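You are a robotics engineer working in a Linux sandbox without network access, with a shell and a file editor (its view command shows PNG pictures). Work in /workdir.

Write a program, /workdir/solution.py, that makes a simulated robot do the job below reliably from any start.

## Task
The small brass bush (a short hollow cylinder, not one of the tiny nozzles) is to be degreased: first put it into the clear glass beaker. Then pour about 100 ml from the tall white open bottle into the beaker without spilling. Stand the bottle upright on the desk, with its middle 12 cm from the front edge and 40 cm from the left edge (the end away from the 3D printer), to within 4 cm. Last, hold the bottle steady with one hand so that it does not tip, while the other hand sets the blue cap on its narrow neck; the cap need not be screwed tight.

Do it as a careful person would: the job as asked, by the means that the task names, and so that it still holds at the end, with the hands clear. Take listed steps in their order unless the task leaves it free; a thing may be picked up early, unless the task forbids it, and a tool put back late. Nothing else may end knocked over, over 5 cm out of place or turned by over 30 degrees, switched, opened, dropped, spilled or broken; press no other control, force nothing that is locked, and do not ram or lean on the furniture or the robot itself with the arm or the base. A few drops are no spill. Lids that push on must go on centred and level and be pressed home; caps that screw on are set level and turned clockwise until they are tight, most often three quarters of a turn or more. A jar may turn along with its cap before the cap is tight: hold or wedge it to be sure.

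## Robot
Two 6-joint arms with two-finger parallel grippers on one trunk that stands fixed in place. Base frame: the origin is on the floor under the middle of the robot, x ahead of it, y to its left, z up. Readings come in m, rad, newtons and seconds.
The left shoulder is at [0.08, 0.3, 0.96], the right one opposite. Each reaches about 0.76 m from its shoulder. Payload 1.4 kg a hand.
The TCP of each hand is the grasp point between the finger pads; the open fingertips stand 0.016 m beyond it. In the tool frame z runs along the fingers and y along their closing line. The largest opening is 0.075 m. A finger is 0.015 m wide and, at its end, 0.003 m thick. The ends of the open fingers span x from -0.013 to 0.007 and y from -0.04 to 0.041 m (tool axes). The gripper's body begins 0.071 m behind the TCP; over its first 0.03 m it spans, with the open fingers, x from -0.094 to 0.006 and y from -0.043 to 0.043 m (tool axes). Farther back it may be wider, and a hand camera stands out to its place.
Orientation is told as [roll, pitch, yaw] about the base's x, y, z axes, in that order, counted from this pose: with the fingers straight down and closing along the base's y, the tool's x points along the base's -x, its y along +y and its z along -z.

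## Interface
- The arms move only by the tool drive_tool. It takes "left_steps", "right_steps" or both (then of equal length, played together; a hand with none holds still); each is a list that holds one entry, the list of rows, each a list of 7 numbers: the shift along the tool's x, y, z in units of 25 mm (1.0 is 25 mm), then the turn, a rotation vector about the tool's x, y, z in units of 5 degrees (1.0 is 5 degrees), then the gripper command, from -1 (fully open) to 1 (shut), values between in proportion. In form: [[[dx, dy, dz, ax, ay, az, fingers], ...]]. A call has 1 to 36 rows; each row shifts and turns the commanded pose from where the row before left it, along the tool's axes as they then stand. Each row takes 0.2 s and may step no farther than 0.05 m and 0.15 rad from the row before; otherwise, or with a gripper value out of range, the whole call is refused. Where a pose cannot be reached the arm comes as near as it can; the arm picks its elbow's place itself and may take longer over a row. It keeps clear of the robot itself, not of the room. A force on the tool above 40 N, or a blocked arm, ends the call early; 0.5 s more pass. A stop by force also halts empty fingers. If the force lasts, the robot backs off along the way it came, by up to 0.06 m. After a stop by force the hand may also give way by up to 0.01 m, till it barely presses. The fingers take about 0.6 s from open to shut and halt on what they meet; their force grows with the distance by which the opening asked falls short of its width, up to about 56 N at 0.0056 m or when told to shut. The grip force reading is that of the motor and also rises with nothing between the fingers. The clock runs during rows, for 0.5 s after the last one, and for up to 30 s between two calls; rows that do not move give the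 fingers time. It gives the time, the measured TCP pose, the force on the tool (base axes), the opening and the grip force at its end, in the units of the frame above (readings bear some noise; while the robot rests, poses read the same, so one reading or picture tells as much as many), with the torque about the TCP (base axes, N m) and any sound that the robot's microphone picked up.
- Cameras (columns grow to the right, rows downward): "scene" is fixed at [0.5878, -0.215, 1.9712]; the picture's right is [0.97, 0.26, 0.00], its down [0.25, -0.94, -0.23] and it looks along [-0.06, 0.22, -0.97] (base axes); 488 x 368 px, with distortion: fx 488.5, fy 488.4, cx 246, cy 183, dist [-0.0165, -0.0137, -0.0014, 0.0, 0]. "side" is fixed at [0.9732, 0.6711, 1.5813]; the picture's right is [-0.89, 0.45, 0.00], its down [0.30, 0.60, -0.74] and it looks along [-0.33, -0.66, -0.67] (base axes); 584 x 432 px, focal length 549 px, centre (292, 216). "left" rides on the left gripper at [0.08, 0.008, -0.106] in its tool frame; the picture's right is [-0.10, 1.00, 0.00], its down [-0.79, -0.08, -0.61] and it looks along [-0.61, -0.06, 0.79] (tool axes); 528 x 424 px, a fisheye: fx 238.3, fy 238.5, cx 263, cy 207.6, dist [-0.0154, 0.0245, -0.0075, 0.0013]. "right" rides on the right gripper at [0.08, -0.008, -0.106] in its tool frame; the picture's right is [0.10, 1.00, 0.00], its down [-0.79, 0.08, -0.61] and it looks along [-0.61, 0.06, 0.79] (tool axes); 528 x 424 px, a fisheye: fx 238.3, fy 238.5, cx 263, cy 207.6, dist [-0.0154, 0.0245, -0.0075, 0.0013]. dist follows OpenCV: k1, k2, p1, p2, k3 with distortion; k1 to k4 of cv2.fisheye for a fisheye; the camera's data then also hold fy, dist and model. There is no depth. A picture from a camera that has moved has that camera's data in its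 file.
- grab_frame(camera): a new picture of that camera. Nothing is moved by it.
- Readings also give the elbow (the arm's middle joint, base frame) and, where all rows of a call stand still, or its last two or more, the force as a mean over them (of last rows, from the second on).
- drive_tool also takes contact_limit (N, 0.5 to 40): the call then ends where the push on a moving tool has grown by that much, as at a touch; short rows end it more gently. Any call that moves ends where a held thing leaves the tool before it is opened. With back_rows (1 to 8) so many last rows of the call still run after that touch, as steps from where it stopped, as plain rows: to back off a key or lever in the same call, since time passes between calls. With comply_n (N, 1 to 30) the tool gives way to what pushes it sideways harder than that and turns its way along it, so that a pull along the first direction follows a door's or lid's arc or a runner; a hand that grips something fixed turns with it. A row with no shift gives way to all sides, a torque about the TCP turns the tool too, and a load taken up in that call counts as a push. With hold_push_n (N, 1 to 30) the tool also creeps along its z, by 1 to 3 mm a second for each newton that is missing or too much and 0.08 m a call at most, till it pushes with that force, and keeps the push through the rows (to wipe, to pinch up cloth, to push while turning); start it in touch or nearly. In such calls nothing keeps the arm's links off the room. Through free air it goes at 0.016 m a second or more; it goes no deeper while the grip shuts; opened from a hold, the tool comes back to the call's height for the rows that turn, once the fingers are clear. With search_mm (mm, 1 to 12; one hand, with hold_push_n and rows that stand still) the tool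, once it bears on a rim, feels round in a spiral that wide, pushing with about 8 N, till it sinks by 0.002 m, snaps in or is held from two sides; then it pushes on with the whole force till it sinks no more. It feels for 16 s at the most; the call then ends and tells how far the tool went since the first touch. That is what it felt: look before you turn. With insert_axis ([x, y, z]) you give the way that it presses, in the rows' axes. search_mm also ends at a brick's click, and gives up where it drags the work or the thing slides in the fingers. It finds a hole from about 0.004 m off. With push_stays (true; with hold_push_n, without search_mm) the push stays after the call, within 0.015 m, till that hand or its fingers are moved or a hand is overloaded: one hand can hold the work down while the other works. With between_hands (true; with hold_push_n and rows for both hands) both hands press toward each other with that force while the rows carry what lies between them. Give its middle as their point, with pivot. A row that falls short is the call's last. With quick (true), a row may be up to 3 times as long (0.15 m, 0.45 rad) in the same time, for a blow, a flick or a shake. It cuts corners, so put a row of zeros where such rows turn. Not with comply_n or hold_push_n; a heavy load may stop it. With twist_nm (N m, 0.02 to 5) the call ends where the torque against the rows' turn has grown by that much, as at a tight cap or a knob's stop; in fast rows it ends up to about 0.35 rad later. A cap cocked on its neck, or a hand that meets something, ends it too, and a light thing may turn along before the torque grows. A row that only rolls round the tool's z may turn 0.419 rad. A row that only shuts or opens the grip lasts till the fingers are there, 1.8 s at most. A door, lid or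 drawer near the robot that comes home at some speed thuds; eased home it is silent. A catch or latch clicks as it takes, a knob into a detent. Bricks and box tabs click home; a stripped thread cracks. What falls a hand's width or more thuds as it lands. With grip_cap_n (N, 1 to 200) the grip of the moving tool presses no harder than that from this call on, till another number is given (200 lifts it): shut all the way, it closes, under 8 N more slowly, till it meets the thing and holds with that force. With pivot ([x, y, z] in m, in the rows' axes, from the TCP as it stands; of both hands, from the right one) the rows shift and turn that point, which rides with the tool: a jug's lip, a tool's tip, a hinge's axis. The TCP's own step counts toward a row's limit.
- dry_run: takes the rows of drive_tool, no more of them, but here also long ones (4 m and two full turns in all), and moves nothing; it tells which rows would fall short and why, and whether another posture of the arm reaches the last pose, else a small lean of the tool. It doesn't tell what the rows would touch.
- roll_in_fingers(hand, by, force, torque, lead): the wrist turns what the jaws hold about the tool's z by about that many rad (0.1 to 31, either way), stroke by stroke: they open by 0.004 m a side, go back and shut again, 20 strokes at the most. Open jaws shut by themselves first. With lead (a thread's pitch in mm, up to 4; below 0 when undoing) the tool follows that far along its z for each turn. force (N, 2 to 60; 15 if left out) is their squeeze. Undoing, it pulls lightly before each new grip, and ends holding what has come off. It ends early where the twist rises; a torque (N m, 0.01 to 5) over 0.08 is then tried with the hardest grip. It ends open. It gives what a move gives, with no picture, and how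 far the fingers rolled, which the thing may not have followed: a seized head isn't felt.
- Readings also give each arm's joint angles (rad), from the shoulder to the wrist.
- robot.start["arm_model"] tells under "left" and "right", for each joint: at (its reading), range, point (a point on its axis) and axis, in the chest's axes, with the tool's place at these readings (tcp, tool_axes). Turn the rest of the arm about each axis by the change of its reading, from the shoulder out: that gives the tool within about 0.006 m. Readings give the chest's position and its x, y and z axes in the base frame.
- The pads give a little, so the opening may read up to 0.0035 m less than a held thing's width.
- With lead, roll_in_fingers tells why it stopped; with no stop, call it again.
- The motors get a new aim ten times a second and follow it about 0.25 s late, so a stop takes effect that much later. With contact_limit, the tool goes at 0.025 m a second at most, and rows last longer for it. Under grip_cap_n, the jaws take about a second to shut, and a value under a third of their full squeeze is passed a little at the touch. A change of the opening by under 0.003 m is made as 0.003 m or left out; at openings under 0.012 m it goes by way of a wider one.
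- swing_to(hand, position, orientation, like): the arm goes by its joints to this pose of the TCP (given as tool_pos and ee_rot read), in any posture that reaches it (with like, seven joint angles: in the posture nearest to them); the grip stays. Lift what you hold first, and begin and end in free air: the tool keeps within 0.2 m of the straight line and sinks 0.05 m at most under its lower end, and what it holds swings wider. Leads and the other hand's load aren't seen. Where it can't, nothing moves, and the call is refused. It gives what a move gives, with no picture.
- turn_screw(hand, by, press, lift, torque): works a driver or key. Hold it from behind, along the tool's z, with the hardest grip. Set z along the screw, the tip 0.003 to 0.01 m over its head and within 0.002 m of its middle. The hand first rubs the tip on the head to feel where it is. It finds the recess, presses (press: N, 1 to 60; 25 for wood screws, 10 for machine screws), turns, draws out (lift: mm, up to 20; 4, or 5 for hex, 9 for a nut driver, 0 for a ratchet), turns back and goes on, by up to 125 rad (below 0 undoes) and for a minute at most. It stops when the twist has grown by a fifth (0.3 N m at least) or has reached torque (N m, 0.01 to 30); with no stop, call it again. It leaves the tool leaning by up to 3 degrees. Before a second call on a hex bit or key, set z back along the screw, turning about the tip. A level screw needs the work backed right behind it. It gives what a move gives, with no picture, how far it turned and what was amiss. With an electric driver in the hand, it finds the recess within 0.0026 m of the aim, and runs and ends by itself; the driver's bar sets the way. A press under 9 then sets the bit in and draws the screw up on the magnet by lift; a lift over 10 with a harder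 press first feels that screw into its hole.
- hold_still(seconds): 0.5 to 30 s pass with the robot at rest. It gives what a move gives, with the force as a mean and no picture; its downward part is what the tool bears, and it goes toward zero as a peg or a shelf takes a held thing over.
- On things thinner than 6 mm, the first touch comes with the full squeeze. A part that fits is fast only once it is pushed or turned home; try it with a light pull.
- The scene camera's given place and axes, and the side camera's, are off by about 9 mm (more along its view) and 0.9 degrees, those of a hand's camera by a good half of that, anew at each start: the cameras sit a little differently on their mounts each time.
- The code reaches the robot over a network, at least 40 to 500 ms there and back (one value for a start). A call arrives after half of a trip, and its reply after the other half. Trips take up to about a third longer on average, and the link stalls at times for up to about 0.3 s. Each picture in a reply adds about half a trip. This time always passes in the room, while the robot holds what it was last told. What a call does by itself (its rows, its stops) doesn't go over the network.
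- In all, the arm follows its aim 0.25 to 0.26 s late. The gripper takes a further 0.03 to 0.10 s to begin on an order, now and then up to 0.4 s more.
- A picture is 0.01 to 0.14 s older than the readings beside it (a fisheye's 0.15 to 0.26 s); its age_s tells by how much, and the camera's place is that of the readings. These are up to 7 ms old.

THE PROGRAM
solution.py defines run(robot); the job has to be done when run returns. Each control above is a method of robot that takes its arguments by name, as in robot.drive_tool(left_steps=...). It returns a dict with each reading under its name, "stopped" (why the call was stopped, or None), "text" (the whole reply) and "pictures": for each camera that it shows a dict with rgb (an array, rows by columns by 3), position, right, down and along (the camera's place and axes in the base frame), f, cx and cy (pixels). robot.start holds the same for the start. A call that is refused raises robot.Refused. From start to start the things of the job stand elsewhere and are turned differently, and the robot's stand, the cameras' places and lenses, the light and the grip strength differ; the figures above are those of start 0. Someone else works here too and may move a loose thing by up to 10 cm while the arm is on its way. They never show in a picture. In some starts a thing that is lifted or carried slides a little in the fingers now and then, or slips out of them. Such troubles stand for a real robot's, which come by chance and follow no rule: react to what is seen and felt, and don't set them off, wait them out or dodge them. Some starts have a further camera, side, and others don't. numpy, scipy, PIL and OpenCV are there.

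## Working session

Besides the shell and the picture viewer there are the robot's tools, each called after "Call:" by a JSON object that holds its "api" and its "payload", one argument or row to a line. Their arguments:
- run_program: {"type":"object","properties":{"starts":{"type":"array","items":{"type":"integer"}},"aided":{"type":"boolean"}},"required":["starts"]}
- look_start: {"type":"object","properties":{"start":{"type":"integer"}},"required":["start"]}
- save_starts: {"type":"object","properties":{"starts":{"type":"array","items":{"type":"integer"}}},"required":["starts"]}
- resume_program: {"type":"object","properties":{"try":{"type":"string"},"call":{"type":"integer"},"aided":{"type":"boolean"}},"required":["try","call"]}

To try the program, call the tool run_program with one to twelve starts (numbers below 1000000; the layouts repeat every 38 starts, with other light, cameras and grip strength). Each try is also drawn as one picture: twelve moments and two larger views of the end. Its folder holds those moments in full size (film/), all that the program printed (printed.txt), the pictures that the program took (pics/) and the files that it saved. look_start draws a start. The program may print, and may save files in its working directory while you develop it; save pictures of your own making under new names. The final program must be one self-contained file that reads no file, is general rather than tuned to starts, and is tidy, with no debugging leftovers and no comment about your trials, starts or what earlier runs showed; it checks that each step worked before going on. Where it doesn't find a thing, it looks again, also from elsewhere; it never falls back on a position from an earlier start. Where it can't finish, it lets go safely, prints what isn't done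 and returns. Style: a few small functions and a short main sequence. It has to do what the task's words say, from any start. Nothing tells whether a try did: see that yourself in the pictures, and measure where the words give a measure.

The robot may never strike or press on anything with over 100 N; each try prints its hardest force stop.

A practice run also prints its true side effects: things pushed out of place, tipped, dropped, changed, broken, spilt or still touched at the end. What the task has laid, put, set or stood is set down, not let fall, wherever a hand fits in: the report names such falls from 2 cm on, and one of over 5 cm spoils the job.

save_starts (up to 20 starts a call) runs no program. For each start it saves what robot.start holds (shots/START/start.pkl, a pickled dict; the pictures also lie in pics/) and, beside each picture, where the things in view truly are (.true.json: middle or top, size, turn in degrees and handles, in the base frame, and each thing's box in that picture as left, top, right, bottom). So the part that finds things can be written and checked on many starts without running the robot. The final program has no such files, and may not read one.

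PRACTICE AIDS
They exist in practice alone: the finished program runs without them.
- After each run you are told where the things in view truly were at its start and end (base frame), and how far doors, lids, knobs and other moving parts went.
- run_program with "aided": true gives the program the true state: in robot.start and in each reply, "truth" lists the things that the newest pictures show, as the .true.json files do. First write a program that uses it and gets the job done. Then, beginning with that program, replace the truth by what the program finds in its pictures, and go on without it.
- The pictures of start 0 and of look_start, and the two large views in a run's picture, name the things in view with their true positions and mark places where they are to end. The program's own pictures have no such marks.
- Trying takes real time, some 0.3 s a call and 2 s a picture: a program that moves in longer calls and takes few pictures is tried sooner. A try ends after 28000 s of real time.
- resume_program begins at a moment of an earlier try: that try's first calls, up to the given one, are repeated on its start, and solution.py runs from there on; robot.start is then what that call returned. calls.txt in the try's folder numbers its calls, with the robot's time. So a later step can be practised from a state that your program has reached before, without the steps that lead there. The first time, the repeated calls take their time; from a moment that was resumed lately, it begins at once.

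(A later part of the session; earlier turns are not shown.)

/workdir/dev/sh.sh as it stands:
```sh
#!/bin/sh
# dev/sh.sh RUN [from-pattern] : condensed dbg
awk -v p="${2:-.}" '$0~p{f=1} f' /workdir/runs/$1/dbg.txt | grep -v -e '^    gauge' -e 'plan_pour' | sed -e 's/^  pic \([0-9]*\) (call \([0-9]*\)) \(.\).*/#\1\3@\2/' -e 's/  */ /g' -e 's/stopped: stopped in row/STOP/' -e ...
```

Call:
{"api": "run_program", "payload": {
  "starts": [1,3,6,9,11,14,26],
  "aided": true
}}

```text
start 1: the program ran to its end; ended at 426 s after 268 calls; force stops 0; side effects: ipa/cap was dropped, not set down; picture: runs/016_start1/film.png
truly, at the start (base frame, m): brass bush middle [0.672, 0.146, 0.758], turned -171.0 degrees; lab beaker middle [0.547, 0.036, 0.797], turned -59.0 degrees; alcohol bottle middle [0.375, -0.129, 0.827], turned 174.0 degrees; black desk top top [0.65, -0.08, 0.75], turned -90.0 degrees; alcohol bottle cap middle [0.42, 0.041, 0.758], turned -90.0 degrees; sticky note middle [0.412, -0.284, 0.754], its own corners [[0.371, -0.25, 0.753], [0.377, -0.325, 0.753], [0.452, -0.319, 0.754], [0.446, -0.244, 0.754]], 100% lying open; sticky note pad middle [0.411, -0.285, 0.751], turned -85.0 degrees; pennant key tag middle [0.508, 0.208, 0.753], turned -137.0 degrees; rubber grommet middle [0.48, 0.423, 0.753], turned 0.0 degrees; spray button middle [0.578, -0.39, 0.858], slid to -0.0 (shut 0.0, open 0.004); spray bottle middle [0.578, -0.39, 0.798], turned -142.0 degrees; pencil middle [0.577, -0.324, 0.754], turned -108.0 degrees; printed test tower middle [0.636, -0.338, 0.871], turned -82.0 degrees; spray cap middle [0.406, -0.528, 0.764], turned -90.0 degrees; pennant key tag middle [0.6, 0.187, 0.753], turned -142.0 degrees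; nozzle packet middle [0.618, -0.152, 0.757], turned -140.0 degrees
truly, at the end (base frame, m): brass bush middle [0.563, 0.018, 0.762], turned 148.0 degrees; lab beaker middle [0.548, 0.034, 0.797], turned -63.0 degrees; alcohol bottle middle [0.476, -0.093, 0.827], turned 155.0 degrees; black desk top top [0.65, -0.08, 0.75], turned -90.0 degrees; alcohol bottle cap middle [0.578, -0.103, 0.758], turned -23.0 degrees; sticky note middle [0.412, -0.284, 0.754], its own corners [[0.371, -0.25, 0.753], [0.377, -0.325, 0.753], [0.452, -0.319, 0.754], [0.446, -0.244, 0.754]], 100% lying open; sticky note pad middle [0.411, -0.285, 0.751], turned -85.0 degrees; spray button middle [0.578, -0.39, 0.858], slid to -0.0 (shut 0.0, open 0.004); rubber grommet middle [0.48, 0.423, 0.753], turned 0.0 degrees; spray cap middle [0.406, -0.528, 0.764], turned -90.0 degrees; pennant key tag middle [0.508, 0.208, 0.753], turned -137.0 degrees; print head lead middle [0.616, -0.509, 1.046]; spray bottle middle [0.578, -0.39, 0.798], turned -142.0 degrees; printed test tower middle [0.636, -0.338, 0.871], turned -82.0 degrees; pencil middle [0.577, -0.324, 0.754], turned -108.0 degrees; print head middle [0.588, -0.578, 0.925], slid to 0.0 (shut 0.0, open 0.17)
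truly, parts that move: spray button slides from 0 (shut) to 4 (open) mm: -0 at the start, -0 to -0 on the way, -0 at the end; head end stop slides from 0 (shut) to 2 (open) mm: -0 at the start, -0 to -0 on the way, -0 at the end; gantry end stop slides from 0 (shut) to 2 (open) mm: -0 at the start, -0 to -0 on the way, -0 at the end; print head slides from 0 (shut) to 170 (open) mm: 0 at the start, 0 to 0 on the way, 0 at the end; taped box flap turns from 0 (shut) to 255 (open) degrees: 238 at the start, 238 to 238 on the way, 238 at the end; right box flap turns from 0 (shut) to 255 (open) degrees: 246 at the start, 246 to 246 on the way, 246 at the end; printer power switch turns from -12 (shut) to 12 (open) degrees: -12 at the start, -12 to -12 on the way, -12 at the end; printer gantry slides from 0 (shut) to 200 (open) mm: -0 at the start, -0 to -0 on the way, -0 at the end
poured about 112 ml

start 3: the program ran to its end; ended at 433 s after 257 calls; force stops 0; side effects: none; picture: runs/016_start3/film.png
truly, at the start (base frame, m): brass bush middle [0.725, 0.19, 0.758], turned 151.0 degrees; lab beaker middle [0.565, 0.106, 0.797], turned 13.0 degrees; alcohol bottle middle [0.46, -0.147, 0.827], turned -30.0 degrees; black desk top top [0.7, -0.08, 0.75], turned -90.0 degrees; alcohol bottle cap middle [0.528, -0.02, 0.758], turned -90.0 degrees; sticky note middle [0.462, -0.284, 0.754], its own corners [[0.421, -0.25, 0.753], [0.427, -0.325, 0.753], [0.502, -0.319, 0.754], [0.496, -0.244, 0.754]], 100% lying open; sticky note pad middle [0.461, -0.285, 0.751], turned -85.0 degrees; rubber grommet middle [0.53, 0.423, 0.753], turned 0.0 degrees; pennant key tag middle [0.558, 0.208, 0.753], turned -137.0 degrees; spray button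 middle [0.628, -0.39, 0.858], slid to -0.0 (shut 0.0, open 0.004); spray cap middle [0.456, -0.528, 0.764], turned -90.0 degrees; spray bottle middle [0.628, -0.39, 0.798], turned -142.0 degrees; pencil middle [0.627, -0.324, 0.754], turned -108.0 degrees; printed test tower middle [0.686, -0.338, 0.871], turned -82.0 degrees; pennant key tag middle [0.65, 0.187, 0.753], turned -142.0 degrees; nozzle packet middle [0.668, -0.152, 0.757], turned -140.0 degrees
truly, at the end (base frame, m): brass bush middle [0.571, 0.091, 0.762], turned 145.0 degrees; lab beaker middle [0.565, 0.106, 0.797], turned 13.0 degrees; alcohol bottle middle [0.517, -0.107, 0.827], turned -65.0 degrees; black desk top top [0.7, -0.08, 0.75], turned -90.0 degrees; alcohol bottle cap middle [0.517, -0.107, 0.903], turned -110.0 degrees; sticky note middle [0.462, -0.284, 0.754], its own corners [[0.421, -0.25, 0.753], [0.427, -0.325, 0.753], [0.502, -0.319, 0.754], [0.496, -0.244, 0.754]], 100% lying open; sticky note pad middle [0.461, -0.285, 0.751], turned -85.0 degrees; spray cap middle [0.456, -0.528, 0.764], turned -90.0 degrees; rubber grommet middle [0.53, 0.423, 0.753], turned 0.0 degrees; spray button middle [0.628, -0.39, 0.858], slid to -0.0 (shut 0.0, open 0.004); pennant key tag middle [0.558, 0.208, 0.753], turned -137.0 degrees; spray bottle middle [0.628, -0.39, 0.798], turned -142.0 degrees; print head lead middle [0.666, -0.509, 1.046]
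truly, parts that move: spray button slides from 0 (shut) to 4 (open) mm: -0 at the start, -0 to -0 on the way, -0 at the end; gantry end stop slides from 0 (shut) to 2 (open) mm: -0 at the start, -0 to -0 on the way, -0 at the end; print head slides from 0 (shut) to 170 (open) mm: 0 at the start, 0 to 0 on the way, 0 at the end; right box flap turns from 0 (shut) to 255 (open) degrees: 246 at the start, 246 to 246 on the way, 246 at the end; printer power switch turns from -12 (shut) to 12 (open) degrees: -12 at the start, -12 to -12 on the way, -12 at the end
poured about 107 ml

start 6: the program ran to its end; ended at 359 s after 253 calls; force stops 0; side effects: ipa/cap was dropped, not set down; picture: runs/016_start6/film.png
truly, at the start (base frame, m): brass bush middle [0.72, 0.113, 0.758], turned 16.0 degrees; lab beaker middle [0.676, 0.018, 0.797], turned 51.0 degrees; alcohol bottle middle [0.495, -0.13, 0.827], turned -90.0 degrees; black desk top top [0.75, -0.08, 0.75], turned -90.0 degrees; alcohol bottle cap middle [0.564, -0.02, 0.758], turned -90.0 degrees; sticky note middle [0.512, -0.284, 0.754], its own corners [[0.471, -0.25, 0.753], [0.477, -0.325, 0.753], [0.552, -0.319, 0.754], [0.546, -0.244, 0.754]], 100% lying open; sticky note pad middle [0.511, -0.285, 0.751], turned -85.0 degrees; rubber grommet middle [0.58, 0.423, 0.753], turned 0.0 degrees; pennant key tag middle [0.608, 0.208, 0.753], turned -137.0 degrees; spray cap middle [0.506, -0.528, 0.764], turned -90.0 degrees; spray button middle [0.678, -0.39, 0.858], slid to -0.0 (shut 0.0, open 0.004); spray bottle middle [0.678, -0.39, 0.798], turned -142.0 degrees; pencil middle [0.677, -0.324, 0.754], turned -108.0 degrees; printed test tower middle [0.736, -0.338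, 0.871], turned -82.0 degrees; pennant key tag middle [0.7, 0.187, 0.753], turned -142.0 degrees; nozzle packet middle [0.718, -0.152, 0.757], turned -140.0 degrees
truly, at the end (base frame, m): brass bush middle [0.686, 0.015, 0.762], turned 16.0 degrees; lab beaker middle [0.676, 0.018, 0.797], turned 51.0 degrees; alcohol bottle middle [0.569, -0.108, 0.827], turned -89.0 degrees; black desk top top [0.75, -0.08, 0.75], turned -90.0 degrees; alcohol bottle cap middle [0.652, -0.07, 0.758], turned 35.0 degrees; sticky note middle [0.512, -0.284, 0.754], its own corners [[0.471, -0.25, 0.753], [0.477, -0.325, 0.753], [0.552, -0.319, 0.754], [0.546, -0.244, 0.754]], 100% lying open; next sticky note middle [0.512, -0.284, 0.753], its own corners [[0.471, -0.25, 0.753], [0.477, -0.325, 0.753], [0.552, -0.319, 0.753], [0.546, -0.244, 0.753]], 100% lying open; sticky note pad middle [0.511, -0.285, 0.751], turned -85.0 degrees; spray cap middle [0.506, -0.528, 0.764], turned -90.0 degrees; rubber grommet middle [0.58, 0.423, 0.753], turned 0.0 degrees; spray button middle [0.678, -0.39, 0.858], slid to -0.0 (shut 0.0, open 0.004)
truly, parts that move: spray button slides from 0 (shut) to 4 (open) mm: -0 at the start, -0 to -0 on the way, -0 at the end; head end stop slides from 0 (shut) to 2 (open) mm: -0 at the start, -0 to -0 on the way, -0 at the end; print head slides from 0 (shut) to 170 (open) mm: 0 at the start, 0 to 0 on the way, 0 at the end; gantry end stop slides from 0 (shut) to 2 (open) mm: -0 at the start, -0 to -0 on the way, -0 at the end; right box flap turns from 0 (shut) to 255 (open) degrees: 246 at the start, 246 to 246 on the way, 246 at the end; printer gantry slides from 0 (shut) to 200 (open) mm: -0 at the start, -0 to -0 on the way, -0 at the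 end; printer power switch turns from -12 (shut) to 12 (open) degrees: -12 at the start, -12 to -12 on the way, -12 at the end
poured about 97 ml

start 9: the program ran to its end; ended at 508 s after 364 calls; force stops 0; side effects: ipa/cap on the floor; ipa/cap was dropped, not set down; picture: runs/016_start9/film.png
truly, at the start (base frame, m): brass bush middle [0.711, 0.064, 0.758], turned 97.0 degrees; lab beaker middle [0.569, 0.089, 0.797], turned 125.0 degrees; alcohol bottle middle [0.541, -0.195, 0.827], turned 69.0 degrees; black desk top top [0.75, -0.08, 0.75], turned -90.0 degrees; alcohol bottle cap middle [0.578, -0.02, 0.758], turned -90.0 degrees; sticky note middle [0.512, -0.284, 0.754], its own corners [[0.471, -0.25, 0.753], [0.477, -0.325, 0.753], [0.552, -0.319, 0.754], [0.546, -0.244, 0.754]], 100% lying open; sticky note pad middle [0.511, -0.285, 0.751], turned -85.0 degrees; rubber grommet middle [0.58, 0.423, 0.753], turned 0.0 degrees; pennant key tag middle [0.608, 0.208, 0.753], turned -137.0 degrees; spray cap middle [0.506, -0.528, 0.764], turned -90.0 degrees; spray button middle [0.678, -0.39, 0.858], slid to -0.0 (shut 0.0, open 0.004); spray bottle middle [0.678, -0.39, 0.798], turned -142.0 degrees; pencil middle [0.677, -0.324, 0.754], turned -108.0 degrees; printed test tower middle [0.736, -0.338, 0.871], turned -82.0 degrees; pennant key tag middle [0.7, 0.187, 0.753], turned -142.0 degrees; nozzle packet middle [0.718, -0.152, 0.757], turned -140.0 degrees
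truly, at the end (base frame, m): brass bush middle [0.517, 0.111, 0.762], turned 60.0 degrees; lab beaker middle [0.534, 0.1, 0.797], turned 128.0 degrees; alcohol bottle middle [0.572, -0.101, 0.827], turned 75.0 degrees; black desk top top [0.75, -0.08, 0.75], turned -90.0 degrees; alcohol bottle cap middle [0.504, -0.367, 0.016], turned 47.0 degrees; sticky note middle [0.512, -0.284, 0.754], its own corners [[0.471, -0.25, 0.753], [0.477, -0.325, 0.753], [0.552, -0.319, 0.754], [0.546, -0.244, 0.754]], 100% lying open; next sticky note middle [0.512, -0.284, 0.753], its own corners [[0.471, -0.25, 0.753], [0.477, -0.325, 0.753], [0.552, -0.319, 0.753], [0.546, -0.244, 0.753]], 100% lying open; sticky note pad middle [0.511, -0.285, 0.751], turned -85.0 degrees; spray cap middle [0.506, -0.528, 0.764], turned -90.0 degrees; rubber grommet middle [0.58, 0.423, 0.753], turned 0.0 degrees
truly, parts that move: spray button slides from 0 (shut) to 4 (open) mm: -0 at the start, -0 to -0 on the way, -0 at the end; print head slides from 0 (shut) to 170 (open) mm: 0 at the start, 0 to 0 on the way, 0 at the end; gantry end stop slides from 0 (shut) to 2 (open) mm: -0 at the start, -0 to -0 on the way, -0 at the end; right box flap turns from 0 (shut) to 255 (open) degrees: 246 at the start, 246 to 246 on the way, 246 at the end; printer power switch turns from -12 (shut) to 12 (open) degrees: -12 at the start, -12 to -12 on the way, -12 at the end
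poured about 109 ml
  [call 346 drive_tool stopped: stopped in row 5 (left hand): the arm was blocked (hand on the other arm); the commanded pose is now the measured one]

start 11: the program ran to its end; ended at 441 s after 276 calls; force stops 0; side effects: none; picture: runs/016_start11/film.png
truly, at the start (base frame, m): brass bush middle [0.639, 0.094, 0.758], turned 24.0 degrees; lab beaker middle [0.461, -0.085, 0.797], turned 39.0 degrees; alcohol bottle middle [0.274, -0.185, 0.827], turned -88.0 degrees; black desk top top [0.45, -0.13, 0.75], turned -90.0 degrees; alcohol bottle cap middle [0.337, -0.07, 0.758], turned -90.0 degrees; printed test tower middle [0.436, -0.388, 0.871], turned -82.0 degrees; spray button middle [0.378, -0.44, 0.858], slid to -0.0 (shut 0.0, open 0.004); pencil middle [0.377, -0.374, 0.754], turned -108.0 degrees; brass nozzle middle [0.416, -0.222, 0.757], turned -115.0 degrees; right box flap middle [0.498, 0.423, 0.862], turned to 246.0 degrees (shut 0.0, open 255.0); nozzle packet middle [0.418, -0.202, 0.757], turned -140.0 degrees; brass nozzle middle [0.425, -0.205, 0.757], turned -140.0 degrees; spray bottle middle [0.378, -0.44, 0.798], turned -142.0 degrees; brass nozzle middle [0.443, -0.2, 0.757], turned -165.0 degrees; rubber grommet middle [0.28, 0.373, 0.753], turned 0.0 degrees; bowl middle [0.562, -0.303, 0.783], turned -90.0 degrees
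truly, at the end (base frame, m): brass bush middle [0.445, -0.077, 0.762], turned 99.0 degrees; lab beaker middle [0.461, -0.085, 0.797], turned 39.0 degrees; alcohol bottle middle [0.271, -0.153, 0.827], turned -91.0 degrees; black desk top top [0.45, -0.13, 0.75], turned -90.0 degrees; alcohol bottle cap middle [0.271, -0.153, 0.903], turned -54.0 degrees; spray button middle [0.378, -0.44, 0.858], slid to -0.0 (shut 0.0, open 0.004); printed test tower middle [0.436, -0.388, 0.871], turned -82.0 degrees; print head lead middle [0.416, -0.559, 1.046]; rubber grommet middle [0.28, 0.373, 0.753], turned 0.0 degrees; sticky note middle [0.212, -0.334, 0.754], its own corners [[0.171, -0.3, 0.753], [0.177, -0.375, 0.753], [0.252, -0.369, 0.754], [0.246, -0.294, 0.754]], 100% lying open; spray bottle middle [0.378, -0.44, 0.798], turned -142.0 degrees; right box flap middle [0.498, 0.423, 0.862], turned to 246.0 degrees (shut 0.0, open 255.0); taped box flap middle [0.323, 0.587, 0.878], turned to 238.0 degrees (shut 0.0, open 255.0); pencil middle [0.377, -0.374, 0.754], turned -108.0 degrees; wire bag middle [0.426, 0.522, 0.827], turned -90.0 degrees; pennant key tag middle [0.308, 0.158, 0.753], turned -137.0 degrees
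truly, parts that move: spray button slides from 0 (shut) to 4 (open) mm: -0 at the start, -0 to -0 on the way, -0 at the end; right box flap turns from 0 (shut) to 255 (open) degrees: 246 at the start, 246 to 246 on the way, 246 at the end; taped box flap turns from 0 (shut) to 255 (open) degrees: 238 at the start, 238 to 238 on the way, 238 at the end; gantry end stop slides from 0 (shut) to 2 (open) mm: -0 at the start, -0 to -0 on the way, -0 at the end; print head slides from 0 (shut) to 170 (open) mm: 0 at the start, 0 to 0 on the way, 0 at the end
poured about 98 ml
  [call 257 drive_tool stopped: stopped in row 5 (right hand): it sank and bears again, or is held from two sides; the commanded pose is now the measured one]

start 14: the program ran to its end; ended at 419 s after 273 calls; force stops 0; side effects: none; picture: runs/016_start14/film.png
truly, at the start (base frame, m): brass bush middle [0.553, 0.108, 0.758], turned -131.0 degrees; lab beaker middle [0.524, 0.033, 0.797], turned 83.0 degrees; alcohol bottle middle [0.463, -0.192, 0.827], turned -171.0 degrees; black desk top top [0.65, -0.13, 0.75], turned -90.0 degrees; alcohol bottle cap middle [0.42, -0.038, 0.758], turned -90.0 degrees; sticky note middle [0.412, -0.334, 0.754], its own corners [[0.371, -0.3, 0.753], [0.377, -0.375, 0.753], [0.452, -0.369, 0.754], [0.446, -0.294, 0.754]], 100% lying open; sticky note pad middle [0.411, -0.335, 0.751], turned -85.0 degrees; rubber grommet middle [0.48, 0.373, 0.753], turned 0.0 degrees; pennant key tag middle [0.508, 0.158, 0.753], turned -137.0 degrees; spray button middle [0.578, -0.44, 0.858], slid to -0.0 (shut 0.0, open 0.004); pencil middle [0.577, -0.374, 0.754], turned -108.0 degrees; spray bottle middle [0.578, -0.44, 0.798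], turned -142.0 degrees; printed test tower middle [0.636, -0.388, 0.871], turned -82.0 degrees; nozzle packet middle [0.618, -0.202, 0.757], turned -140.0 degrees; pennant key tag middle [0.6, 0.137, 0.753], turned -142.0 degrees; spray cap middle [0.406, -0.578, 0.764], turned -90.0 degrees
truly, at the end (base frame, m): brass bush middle [0.533, 0.047, 0.762], turned -110.0 degrees; lab beaker middle [0.523, 0.034, 0.797], turned 84.0 degrees; alcohol bottle middle [0.471, -0.152, 0.827], turned -101.0 degrees; black desk top top [0.65, -0.13, 0.75], turned -90.0 degrees; alcohol bottle cap middle [0.471, -0.152, 0.903], turned -117.0 degrees; sticky note middle [0.412, -0.334, 0.754], its own corners [[0.371, -0.3, 0.753], [0.377, -0.375, 0.753], [0.452, -0.369, 0.754], [0.446, -0.294, 0.754]], 100% lying open; sticky note pad middle [0.411, -0.335, 0.751], turned -85.0 degrees; rubber grommet middle [0.48, 0.373, 0.753], turned 0.0 degrees; spray button middle [0.578, -0.44, 0.858], slid to -0.0 (shut 0.0, open 0.004); spray cap middle [0.406, -0.578, 0.764], turned -90.0 degrees; taped box flap middle [0.523, 0.587, 0.878], turned to 238.0 degrees (shut 0.0, open 255.0); pennant key tag middle [0.508, 0.158, 0.753], turned -137.0 degrees; spray bottle middle [0.578, -0.44, 0.798], turned -142.0 degrees; printed test tower middle [0.636, -0.388, 0.871], turned -82.0 degrees; print head lead middle [0.616, -0.559, 1.046]; pencil middle [0.577, -0.374, 0.754], turned -108.0 degrees
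truly, parts that move: spray button slides from 0 (shut) to 4 (open) mm: -0 at the start, -0 to -0 on the way, -0 at the end; gantry end stop slides from 0 (shut) to 2 (open) mm: -0 at the start, -0 to -0 on the way, -0 at the end; head end stop slides from 0 (shut) to 2 (open) mm: -0 at the start, -0 to -0 on the way, -0 at the end; taped box flap turns from 0 (shut) to 255 (open) degrees: 238 at the start, 238 to 238 on the way, 238 at the end; right box flap turns from 0 (shut) to 255 (open) degrees: 246 at the start, 246 to 246 on the way, 246 at the end; print head slides from 0 (shut) to 170 (open) mm: 0 at the start, 0 to 0 on the way, 0 at the end; printer power switch turns from -12 (shut) to 12 (open) degrees: -12 at the start, -12 to -12 on the way, -12 at the end
poured about 104 ml

start 26: the program ran to its end; ended at 456 s after 254 calls; force stops 0; side effects: none; picture: runs/016_start26/film.png
truly, at the start (base frame, m): brass bush middle [0.719, 0.12, 0.758], turned 138.0 degrees; lab beaker middle [0.327, 0.133, 0.797], turned -51.0 degrees; alcohol bottle middle [0.341, -0.122, 0.827], turned 134.0 degrees; black desk top top [0.55, -0.03, 0.75], turned -90.0 degrees; alcohol bottle cap middle [0.371, 0.03, 0.758], turned -90.0 degrees; spray button middle [0.478, -0.34, 0.858], slid to -0.0 (shut 0.0, open 0.004); spray bottle middle [0.478, -0.34, 0.798], turned -142.0 degrees; printed test tower middle [0.536, -0.288, 0.871], turned -82.0 degrees; pennant key tag middle [0.408, 0.258, 0.753], turned -137.0 degrees; pencil middle [0.477, -0.274, 0.754], turned -108.0 degrees; sticky note middle [0.312, -0.234, 0.754], its own corners [[0.271, -0.2, 0.753], [0.277, -0.275, 0.753], [0.352, -0.269, 0.754], [0.346, -0.194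, 0.754]], 100% lying open; sticky note pad middle [0.311, -0.235, 0.751], turned -85.0 degrees; pennant key tag middle [0.5, 0.237, 0.753], turned -142.0 degrees; rubber grommet middle [0.38, 0.473, 0.753], turned 0.0 degrees; head end stop middle [0.505, -0.481, 0.942], slid to -0.0 (shut 0.0, open 0.002); spray cap middle [0.306, -0.478, 0.764], turned -90.0 degrees
truly, at the end (base frame, m): brass bush middle [0.336, 0.122, 0.762], turned 5.0 degrees; lab beaker middle [0.327, 0.134, 0.797], turned -51.0 degrees; alcohol bottle middle [0.37, -0.05, 0.827], turned 126.0 degrees; black desk top top [0.55, -0.03, 0.75], turned -90.0 degrees; alcohol bottle cap middle [0.37, -0.05, 0.903], turned -96.0 degrees; spray button middle [0.478, -0.34, 0.858], slid to -0.0 (shut 0.0, open 0.004); print head lead middle [0.516, -0.459, 1.046]; sticky note middle [0.312, -0.234, 0.754], its own corners [[0.271, -0.2, 0.753], [0.277, -0.275, 0.753], [0.352, -0.269, 0.754], [0.346, -0.194, 0.754]], 100% lying open; sticky note pad middle [0.311, -0.235, 0.751], turned -85.0 degrees; spray cap middle [0.306, -0.478, 0.764], turned -90.0 degrees; print head middle [0.488, -0.528, 0.925], slid to 0.0 (shut 0.0, open 0.17); printed test tower middle [0.536, -0.288, 0.871], turned -82.0 degrees; spray bottle middle [0.478, -0.34, 0.798], turned -142.0 degrees; pennant key tag middle [0.408, 0.258, 0.753], turned -137.0 degrees; rubber grommet middle [0.38, 0.473, 0.753], turned 0.0 degrees; pencil middle [0.477, -0.274, 0.754], turned -108.0 degrees
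truly, parts that move: spray button slides from 0 (shut) to 4 (open) mm: -0 at the start, -0 to -0 on the way, -0 at the end; head end stop slides from 0 (shut) to 2 (open) mm: -0 at the start, -0 to -0 on the way, -0 at the end; print head slides from 0 (shut) to 170 (open) mm: 0 at the start, 0 to 0 on the way, 0 at the end; printer power switch turns from -12 (shut) to 12 (open) degrees: -12 at the start, -12 to -12 on the way, -12 at the end; gantry end stop slides from 0 (shut) to 2 (open) mm: -0 at the start, -0 to -0 on the way, -0 at the end; printer gantry slides from 0 (shut) to 200 (open) mm: -0 at the start, -0 to -0 on the way, -0 at the end; right box flap turns from 0 (shut) to 255 (open) degrees: 246 at the start, 246 to 246 on the way, 246 at the end; taped box flap turns from 0 (shut) to 255 (open) degrees: 238 at the start, 238 to 238 on the way, 238 at the end
poured about 98 ml
```

```bash
cd /workdir; for s in 1 3 6 9 11 14 26; do echo "== $s"; dev/sh.sh 016_start$s plan_steady | grep -v -e '^ at' -e 'glance' -e watch; done
```

```text
== 1
 plan_steady 0.38 [77 80]
 true cap est-true [-15.9 0.5 3.4] tilt 0 cap-neck [-1 -6 24.5] 0
#48l@238  hold [-0.7 -1.3 0.8] [0.3 -1.7 -0.2] 0.33
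 true cap est-true [-16.9 -0.6 3.1] tilt 0 cap-neck [-1 -6 24.5] 0
#49l@240  neck [0.4 3.3 3.9] 0.75 cap off [-0.8 -7.2 24.2]
 true cap est-true [-15.6 1.3 4.3] tilt 2 cap-neck [-2 0 12.5] 0
#50l@246  neck [2.2 0.3 0.1] 0.75 cap off [-2.3 -1.5 13.3]
 true cap est-true [-16 2.4 3.9] tilt 1 cap-neck [1 1 5.5] 0
#51l@250  neck [-0.4 1 0.1] 0.72 cap off [0.8 -2.1 5.9]
 press time: 398.8 | left_tool_pos: [0.4731, -0.0983, 0.9362] | left_ee_rot: [0.276, -0.855, -1.602] | left_ft_force: [-4.3, 2.9, 8.4] | left_mean force: [2.82, -2.5, 7.6
 true cap est-true [-17.6 2 -2.7] tilt 11 cap-neck [7 -5 1.5] 0
#52l@253  neck [-4.2 6 -6] 0.59 cap off [8.8 -12.4 1.6]
#53l@256 #54l@259 
== 3
 plan_steady 0.31 [33 75]
 true cap est-true [5.2 -2.1 1.4] tilt 0 cap-neck [3 -2 25.5] 0
#48l@225  hold [0.9 -0.9 -1.1] [-0.1 0.1 0] 0.36
 true cap est-true [3.5 -1.8 1.7] tilt 0 cap-neck [3 -2 25.5] 0
#49l@227  neck [-3.9 0.7 2] 0.52 cap off [3.3 -2.2 25.7]
 true cap est-true [4.3 -1.4 2.5] tilt 0 cap-neck [-1 0 12.5] 0
#50l@232  neck [1.2 0.8 1] 0.58 cap off [-1.1 -0.9 12.5]
 true cap est-true [5.1 -0.1 2.1] tilt 1 cap-neck [-1 -1 5.5] 0
#51l@236  neck [1.3 0.5 -0.9] 0.52 cap off [-1.2 -1.4 6]
 press time: 399.7 | left_tool_pos: [0.512, -0.1126, 0.9323] | left_ee_rot: [0.026, -1.011, -0.778] | left_ft_force: [0.5, 2.2, 7.3] | left_mean force: [2.63, -0.36, 7.05
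 true cap est-true [3 -4.3 -2.2] tilt 7 cap-neck [1 3 -7.5] 3
#52l@239  neck [-0.9 -8.1 -3.9] 0.23 cap off [1.6 0.3 -6.2]
#53l@242 #54l@245 
== 6
 plan_steady 0.49 [31 80]
 true cap est-true [-3.7 0.6 2] tilt 0 cap-neck [0 1 27.5] 0
#49l@223  hold [-0.7 -2 -0.5] [-0.2 0.4 0.2] 0.27
 true cap est-true [-3.7 0.6 1.9] tilt 0 cap-neck [0 1 28.5] 0
#50l@225  neck [-3.8 -3.1 3.2] 0.37 cap off [3.8 1.8 26.6]
 true cap est-true [-3.3 0.8 2.4] tilt 0 cap-neck [-5 -1 14.5] 0
#51l@229  neck [0.1 0 0.6] 0.38 cap off [-0.9 -0.4 13.5]
 true cap est-true [-3.4 1.4 3.4] tilt 0 cap-neck [-4 -1 4.5] 0
#52l@234  neck [4.1 -0.2 -2] 0.34 cap off [-4.2 0.1 6.5]
 press time: 330.6 | left_tool_pos: [0.5674, -0.1138, 0.9271] | left_ee_rot: [-0.215, -1.077, -0.208] | left_ft_force: [2.7, 1.6, 4.9] | left_mean force: [4.96, -1.09, 5.
 true cap est-true [-6.1 -2.2 -0.1] tilt 15 cap-neck [11 -6 3.5] 1
#53l@237  neck [0.5 -1.6 -5.3] 0.21 cap off [9 -5.9 7.5]
#54l@240 #55l@243 
== 9
 plan_steady 0.44 [11 85]
 true cap est-true [22.5 -2.8 -6.7] tilt 3 cap-neck [-1 -4 35.5] 0
#58l@331  hold [0.3 -0.5 0.4] [0.1 -0.5 -0.2] 0.25
 true cap est-true [27.6 -6.3 6] tilt 1 cap-neck [-7 0 19.5] 0
#59l@333  neck [3.3 -0.1 7.5] 0.38 cap off [-4.3 -3.7 18.5]
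 true cap est-true [24.8 -4.4 6.9] tilt 0 cap-neck [-2 4 8.5] 0
#60l@339  neck [-2.6 0.3 -2] 0.35 cap off [1.3 1.8 10.4]
 true cap est-true [20.2 -3.6 5.9] tilt 1 cap-neck [1 2 -0.5] 0
#61l@345  neck [-2 2.4 -3.5] 0.37 cap off [2.1 -1.7 3.9]
 [call 346 STOP 5 (left hand): the arm was blocked (hand on the other arm); the commanded pose is now the measured one]
 press time: 482.4 | left_tool_pos: [0.5902, -0.0906, 0.9211] | left_ee_rot: [0.335, -1.105, -1.049] | left_ft_force: [1.9, -1.6, 0.2] | left_mean force: [5.88, 0.4, 7.47
 TRUE MOVE bottle [1 -8 1] [0.576 -0.101 0.829] 3
 true cap est-true [16.8 -2.1 5.6] tilt 17 cap-neck [8 2 10.5] 3
#62l@348  neck [-5.1 -5 0.7] 0.27 cap off [14.7 -3.3 15.3]
#63l@351  TRUE MOVE cap [-569 -284 -212] [0.576 -0.313 0.017] 90
#64l@354 
== 11
 plan_steady 0.12 [-105 85]
 true cap est-true [6 -4.1 -0.9] tilt 0 cap-neck [2 3 32.5] 0
#49r@244  hold [0.7 1.6 -0.3] [-1.3 1.3 1.2] 0.34
 true cap est-true [4.5 -4.2 -1.3] tilt 0 cap-neck [2 3 32.5] 0
#50r@246  neck [-3.8 -7 1.2] 0.71 cap off [2.5 7.3 30.5]
 true cap est-true [5.5 -4.5 -1.3] tilt 2 cap-neck [-2 -5 14.5] 0
#51r@252  neck [0.5 -1.5 -0.2] 0.74 cap off [-0.6 0.4 12.7]
 true cap est-true [5.4 -4.9 -1.9] tilt 2 cap-neck [-1 -5 7.5] 0
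#52r@256  neck [-0.2 0.5 -0.1] 0.69 cap off [0.5 -0.4 5.2]
 [call 257 STOP 5 (right hand): it sank and bears again, or is held from two sides; the commanded pose is now the measured one]
 press time: 410.9 | left_tool_pos: [0.2733, -0.1635, 0.8521] | left_ee_rot: [0.621, -1.464, -2.421] | left_ft_force: [-0.2, 0.5, -0.5] | left_mean force: [0.07, 0.4, -0.
 true cap est-true [4.8 -4.3 -1.5] tilt 1 cap-neck [-1 -1 -9.5] 1
#53r@259  neck [1.2 0.8 0.1] 0.6 cap off [0.3 4.6 -11.5]
#54r@262 #55r@265 
== 14
 plan_steady 0.38 [80 75]
 true cap est-true [-2.9 1.4 1] tilt 0 cap-neck [-1 1 28.5] 0
#49l@239  hold [0.1 -0.1 -0.1] [-2.4 0.3 2.2] 0.24
 true cap est-true [-2.9 1.4 1] tilt 0 cap-neck [-1 1 28.5] 0
#50l@241  neck [-1.2 2.4 2.6] 0.69 cap off [0.6 -2.1 27.4]
 true cap est-true [0 2.9 1.9] tilt 1 cap-neck [-5 1 17.5] 0
#51l@247  neck [2.3 1.7 0.8] 0.7 cap off [-3.1 -2.6 16.6]
 true cap est-true [-0.9 2.7 1.2] tilt 0 cap-neck [0 4 5.5] 0
#52l@253  neck [-0.1 -0.6 -0.6] 0.6 cap off [1.3 0.2 4.5]
 press time: 386.3 | left_tool_pos: [0.4693, -0.1392, 0.9102] | left_ee_rot: [0.018, -0.937, -1.229] | left_ft_force: [-3.9, -0.8, 5.2] | left_mean force: [0.5, -1.66, 6.
 true cap est-true [1.1 3.3 -2.7] tilt 1 cap-neck [0 0 -9.5] 1
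#53l@256  neck [1.9 3.8 -4.4] 0.56 cap off [2.2 -5.8 -9.9]
#54l@259 #55l@262 
== 26
 plan_steady 0.45 [79 75]
#44r@198  find beaker 0.32 0.55 [-0.011 0.118 0]
 true cap est-true [-6.5 -0.3 2] tilt 0 cap-neck [0 -5 30.5] 0
#47l@217  hold [0.1 -2.1 -0.1] [-0 0.1 0] 0.22
 true cap est-true [-6.5 0.7 1.9] tilt 0 cap-neck [0 -6 30.5] 0
#48l@219  neck [-3.5 1.9 2.9] 0.72 cap off [2.2 -6 29]
 true cap est-true [-5 1.5 2.8] tilt 1 cap-neck [-3 0 13.5] 0
#49l@225  neck [2.3 1.5 1.1] 0.66 cap off [-2 -1.6 11.9]
 true cap est-true [-4.7 1.5 2.4] tilt 2 cap-neck [0 1 7.5] 0
#50l@231  neck [-0.3 0.2 -0.1] 0.7 cap off [1.3 -1.3 5.5]
 press time: 418.2 | left_tool_pos: [0.3748, -0.0406, 0.9131] | left_ee_rot: [0.106, -0.388, -1.969] | left_ft_force: [-0.2, -1.6, 9.1] | left_mean force: [0.6, -1.45, 9.
 true cap est-true [-4.5 1.7 -1] tilt 2 cap-neck [-2 2 -9.5] 2
#51l@234  neck [0.6 2.4 -1.7] 0.66 cap off [1.4 -4.4 -11.9]
#52l@237 #53l@240 
```

```bash
cd /workdir && ls dev dev/src runs && wc -l dev/src/*.py
```

```text
dev:
b.sh
cam.py
capv.py
crop.py
e1.py
e2.py
e3.py
e4.py
e5.py
e6.py
e7.py
e8.py
edge.py
feas.py
kin.py
kin2.py
lg.py
lib.py
mk.sh
mock.py
model.py
mont.py
off.py
pours.py
rec.py
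sh.sh
src
summ.py
t.py
t1.py
t2.py
t3.py
t4.py
truecam.py
truepose.py
variants.py
view.py
x1.py
x2.py
x3.py
x4.py

dev/src:
10_geom.py
20_see.py
25_arm.py
28_plan.py
30_scene.py
40_steps.py
50_bottle.py
60_cap.py

runs:
003_start0
004_start0
005_start0
006_start2
006_start3
006_start5
007_start5
008_start3
008_start5
009_start0
009_start11
009_start13
009_start17
009_start23
009_start26
009_start30
009_start32
009_start8
009_start9
010_start9
011_start13
012_start1
012_start13
012_start23
013_start1
013_start13
014_start1
014_start2
014_start4
014_start8
015_start1
015_start11
015_start14
015_start20
015_start26
015_start3
015_start6
015_start9
016_start1
016_start11
016_start14
016_start26
016_start3
016_start6
016_start9
mock_start1
mock_start3
  117 dev/src/10_geom.py
  330 dev/src/20_see.py
  150 dev/src/25_arm.py
  121 dev/src/28_plan.py
  231 dev/src/30_scene.py
  137 dev/src/40_steps.py
  221 dev/src/50_bottle.py
   77 dev/src/60_cap.py
 1384 total
```

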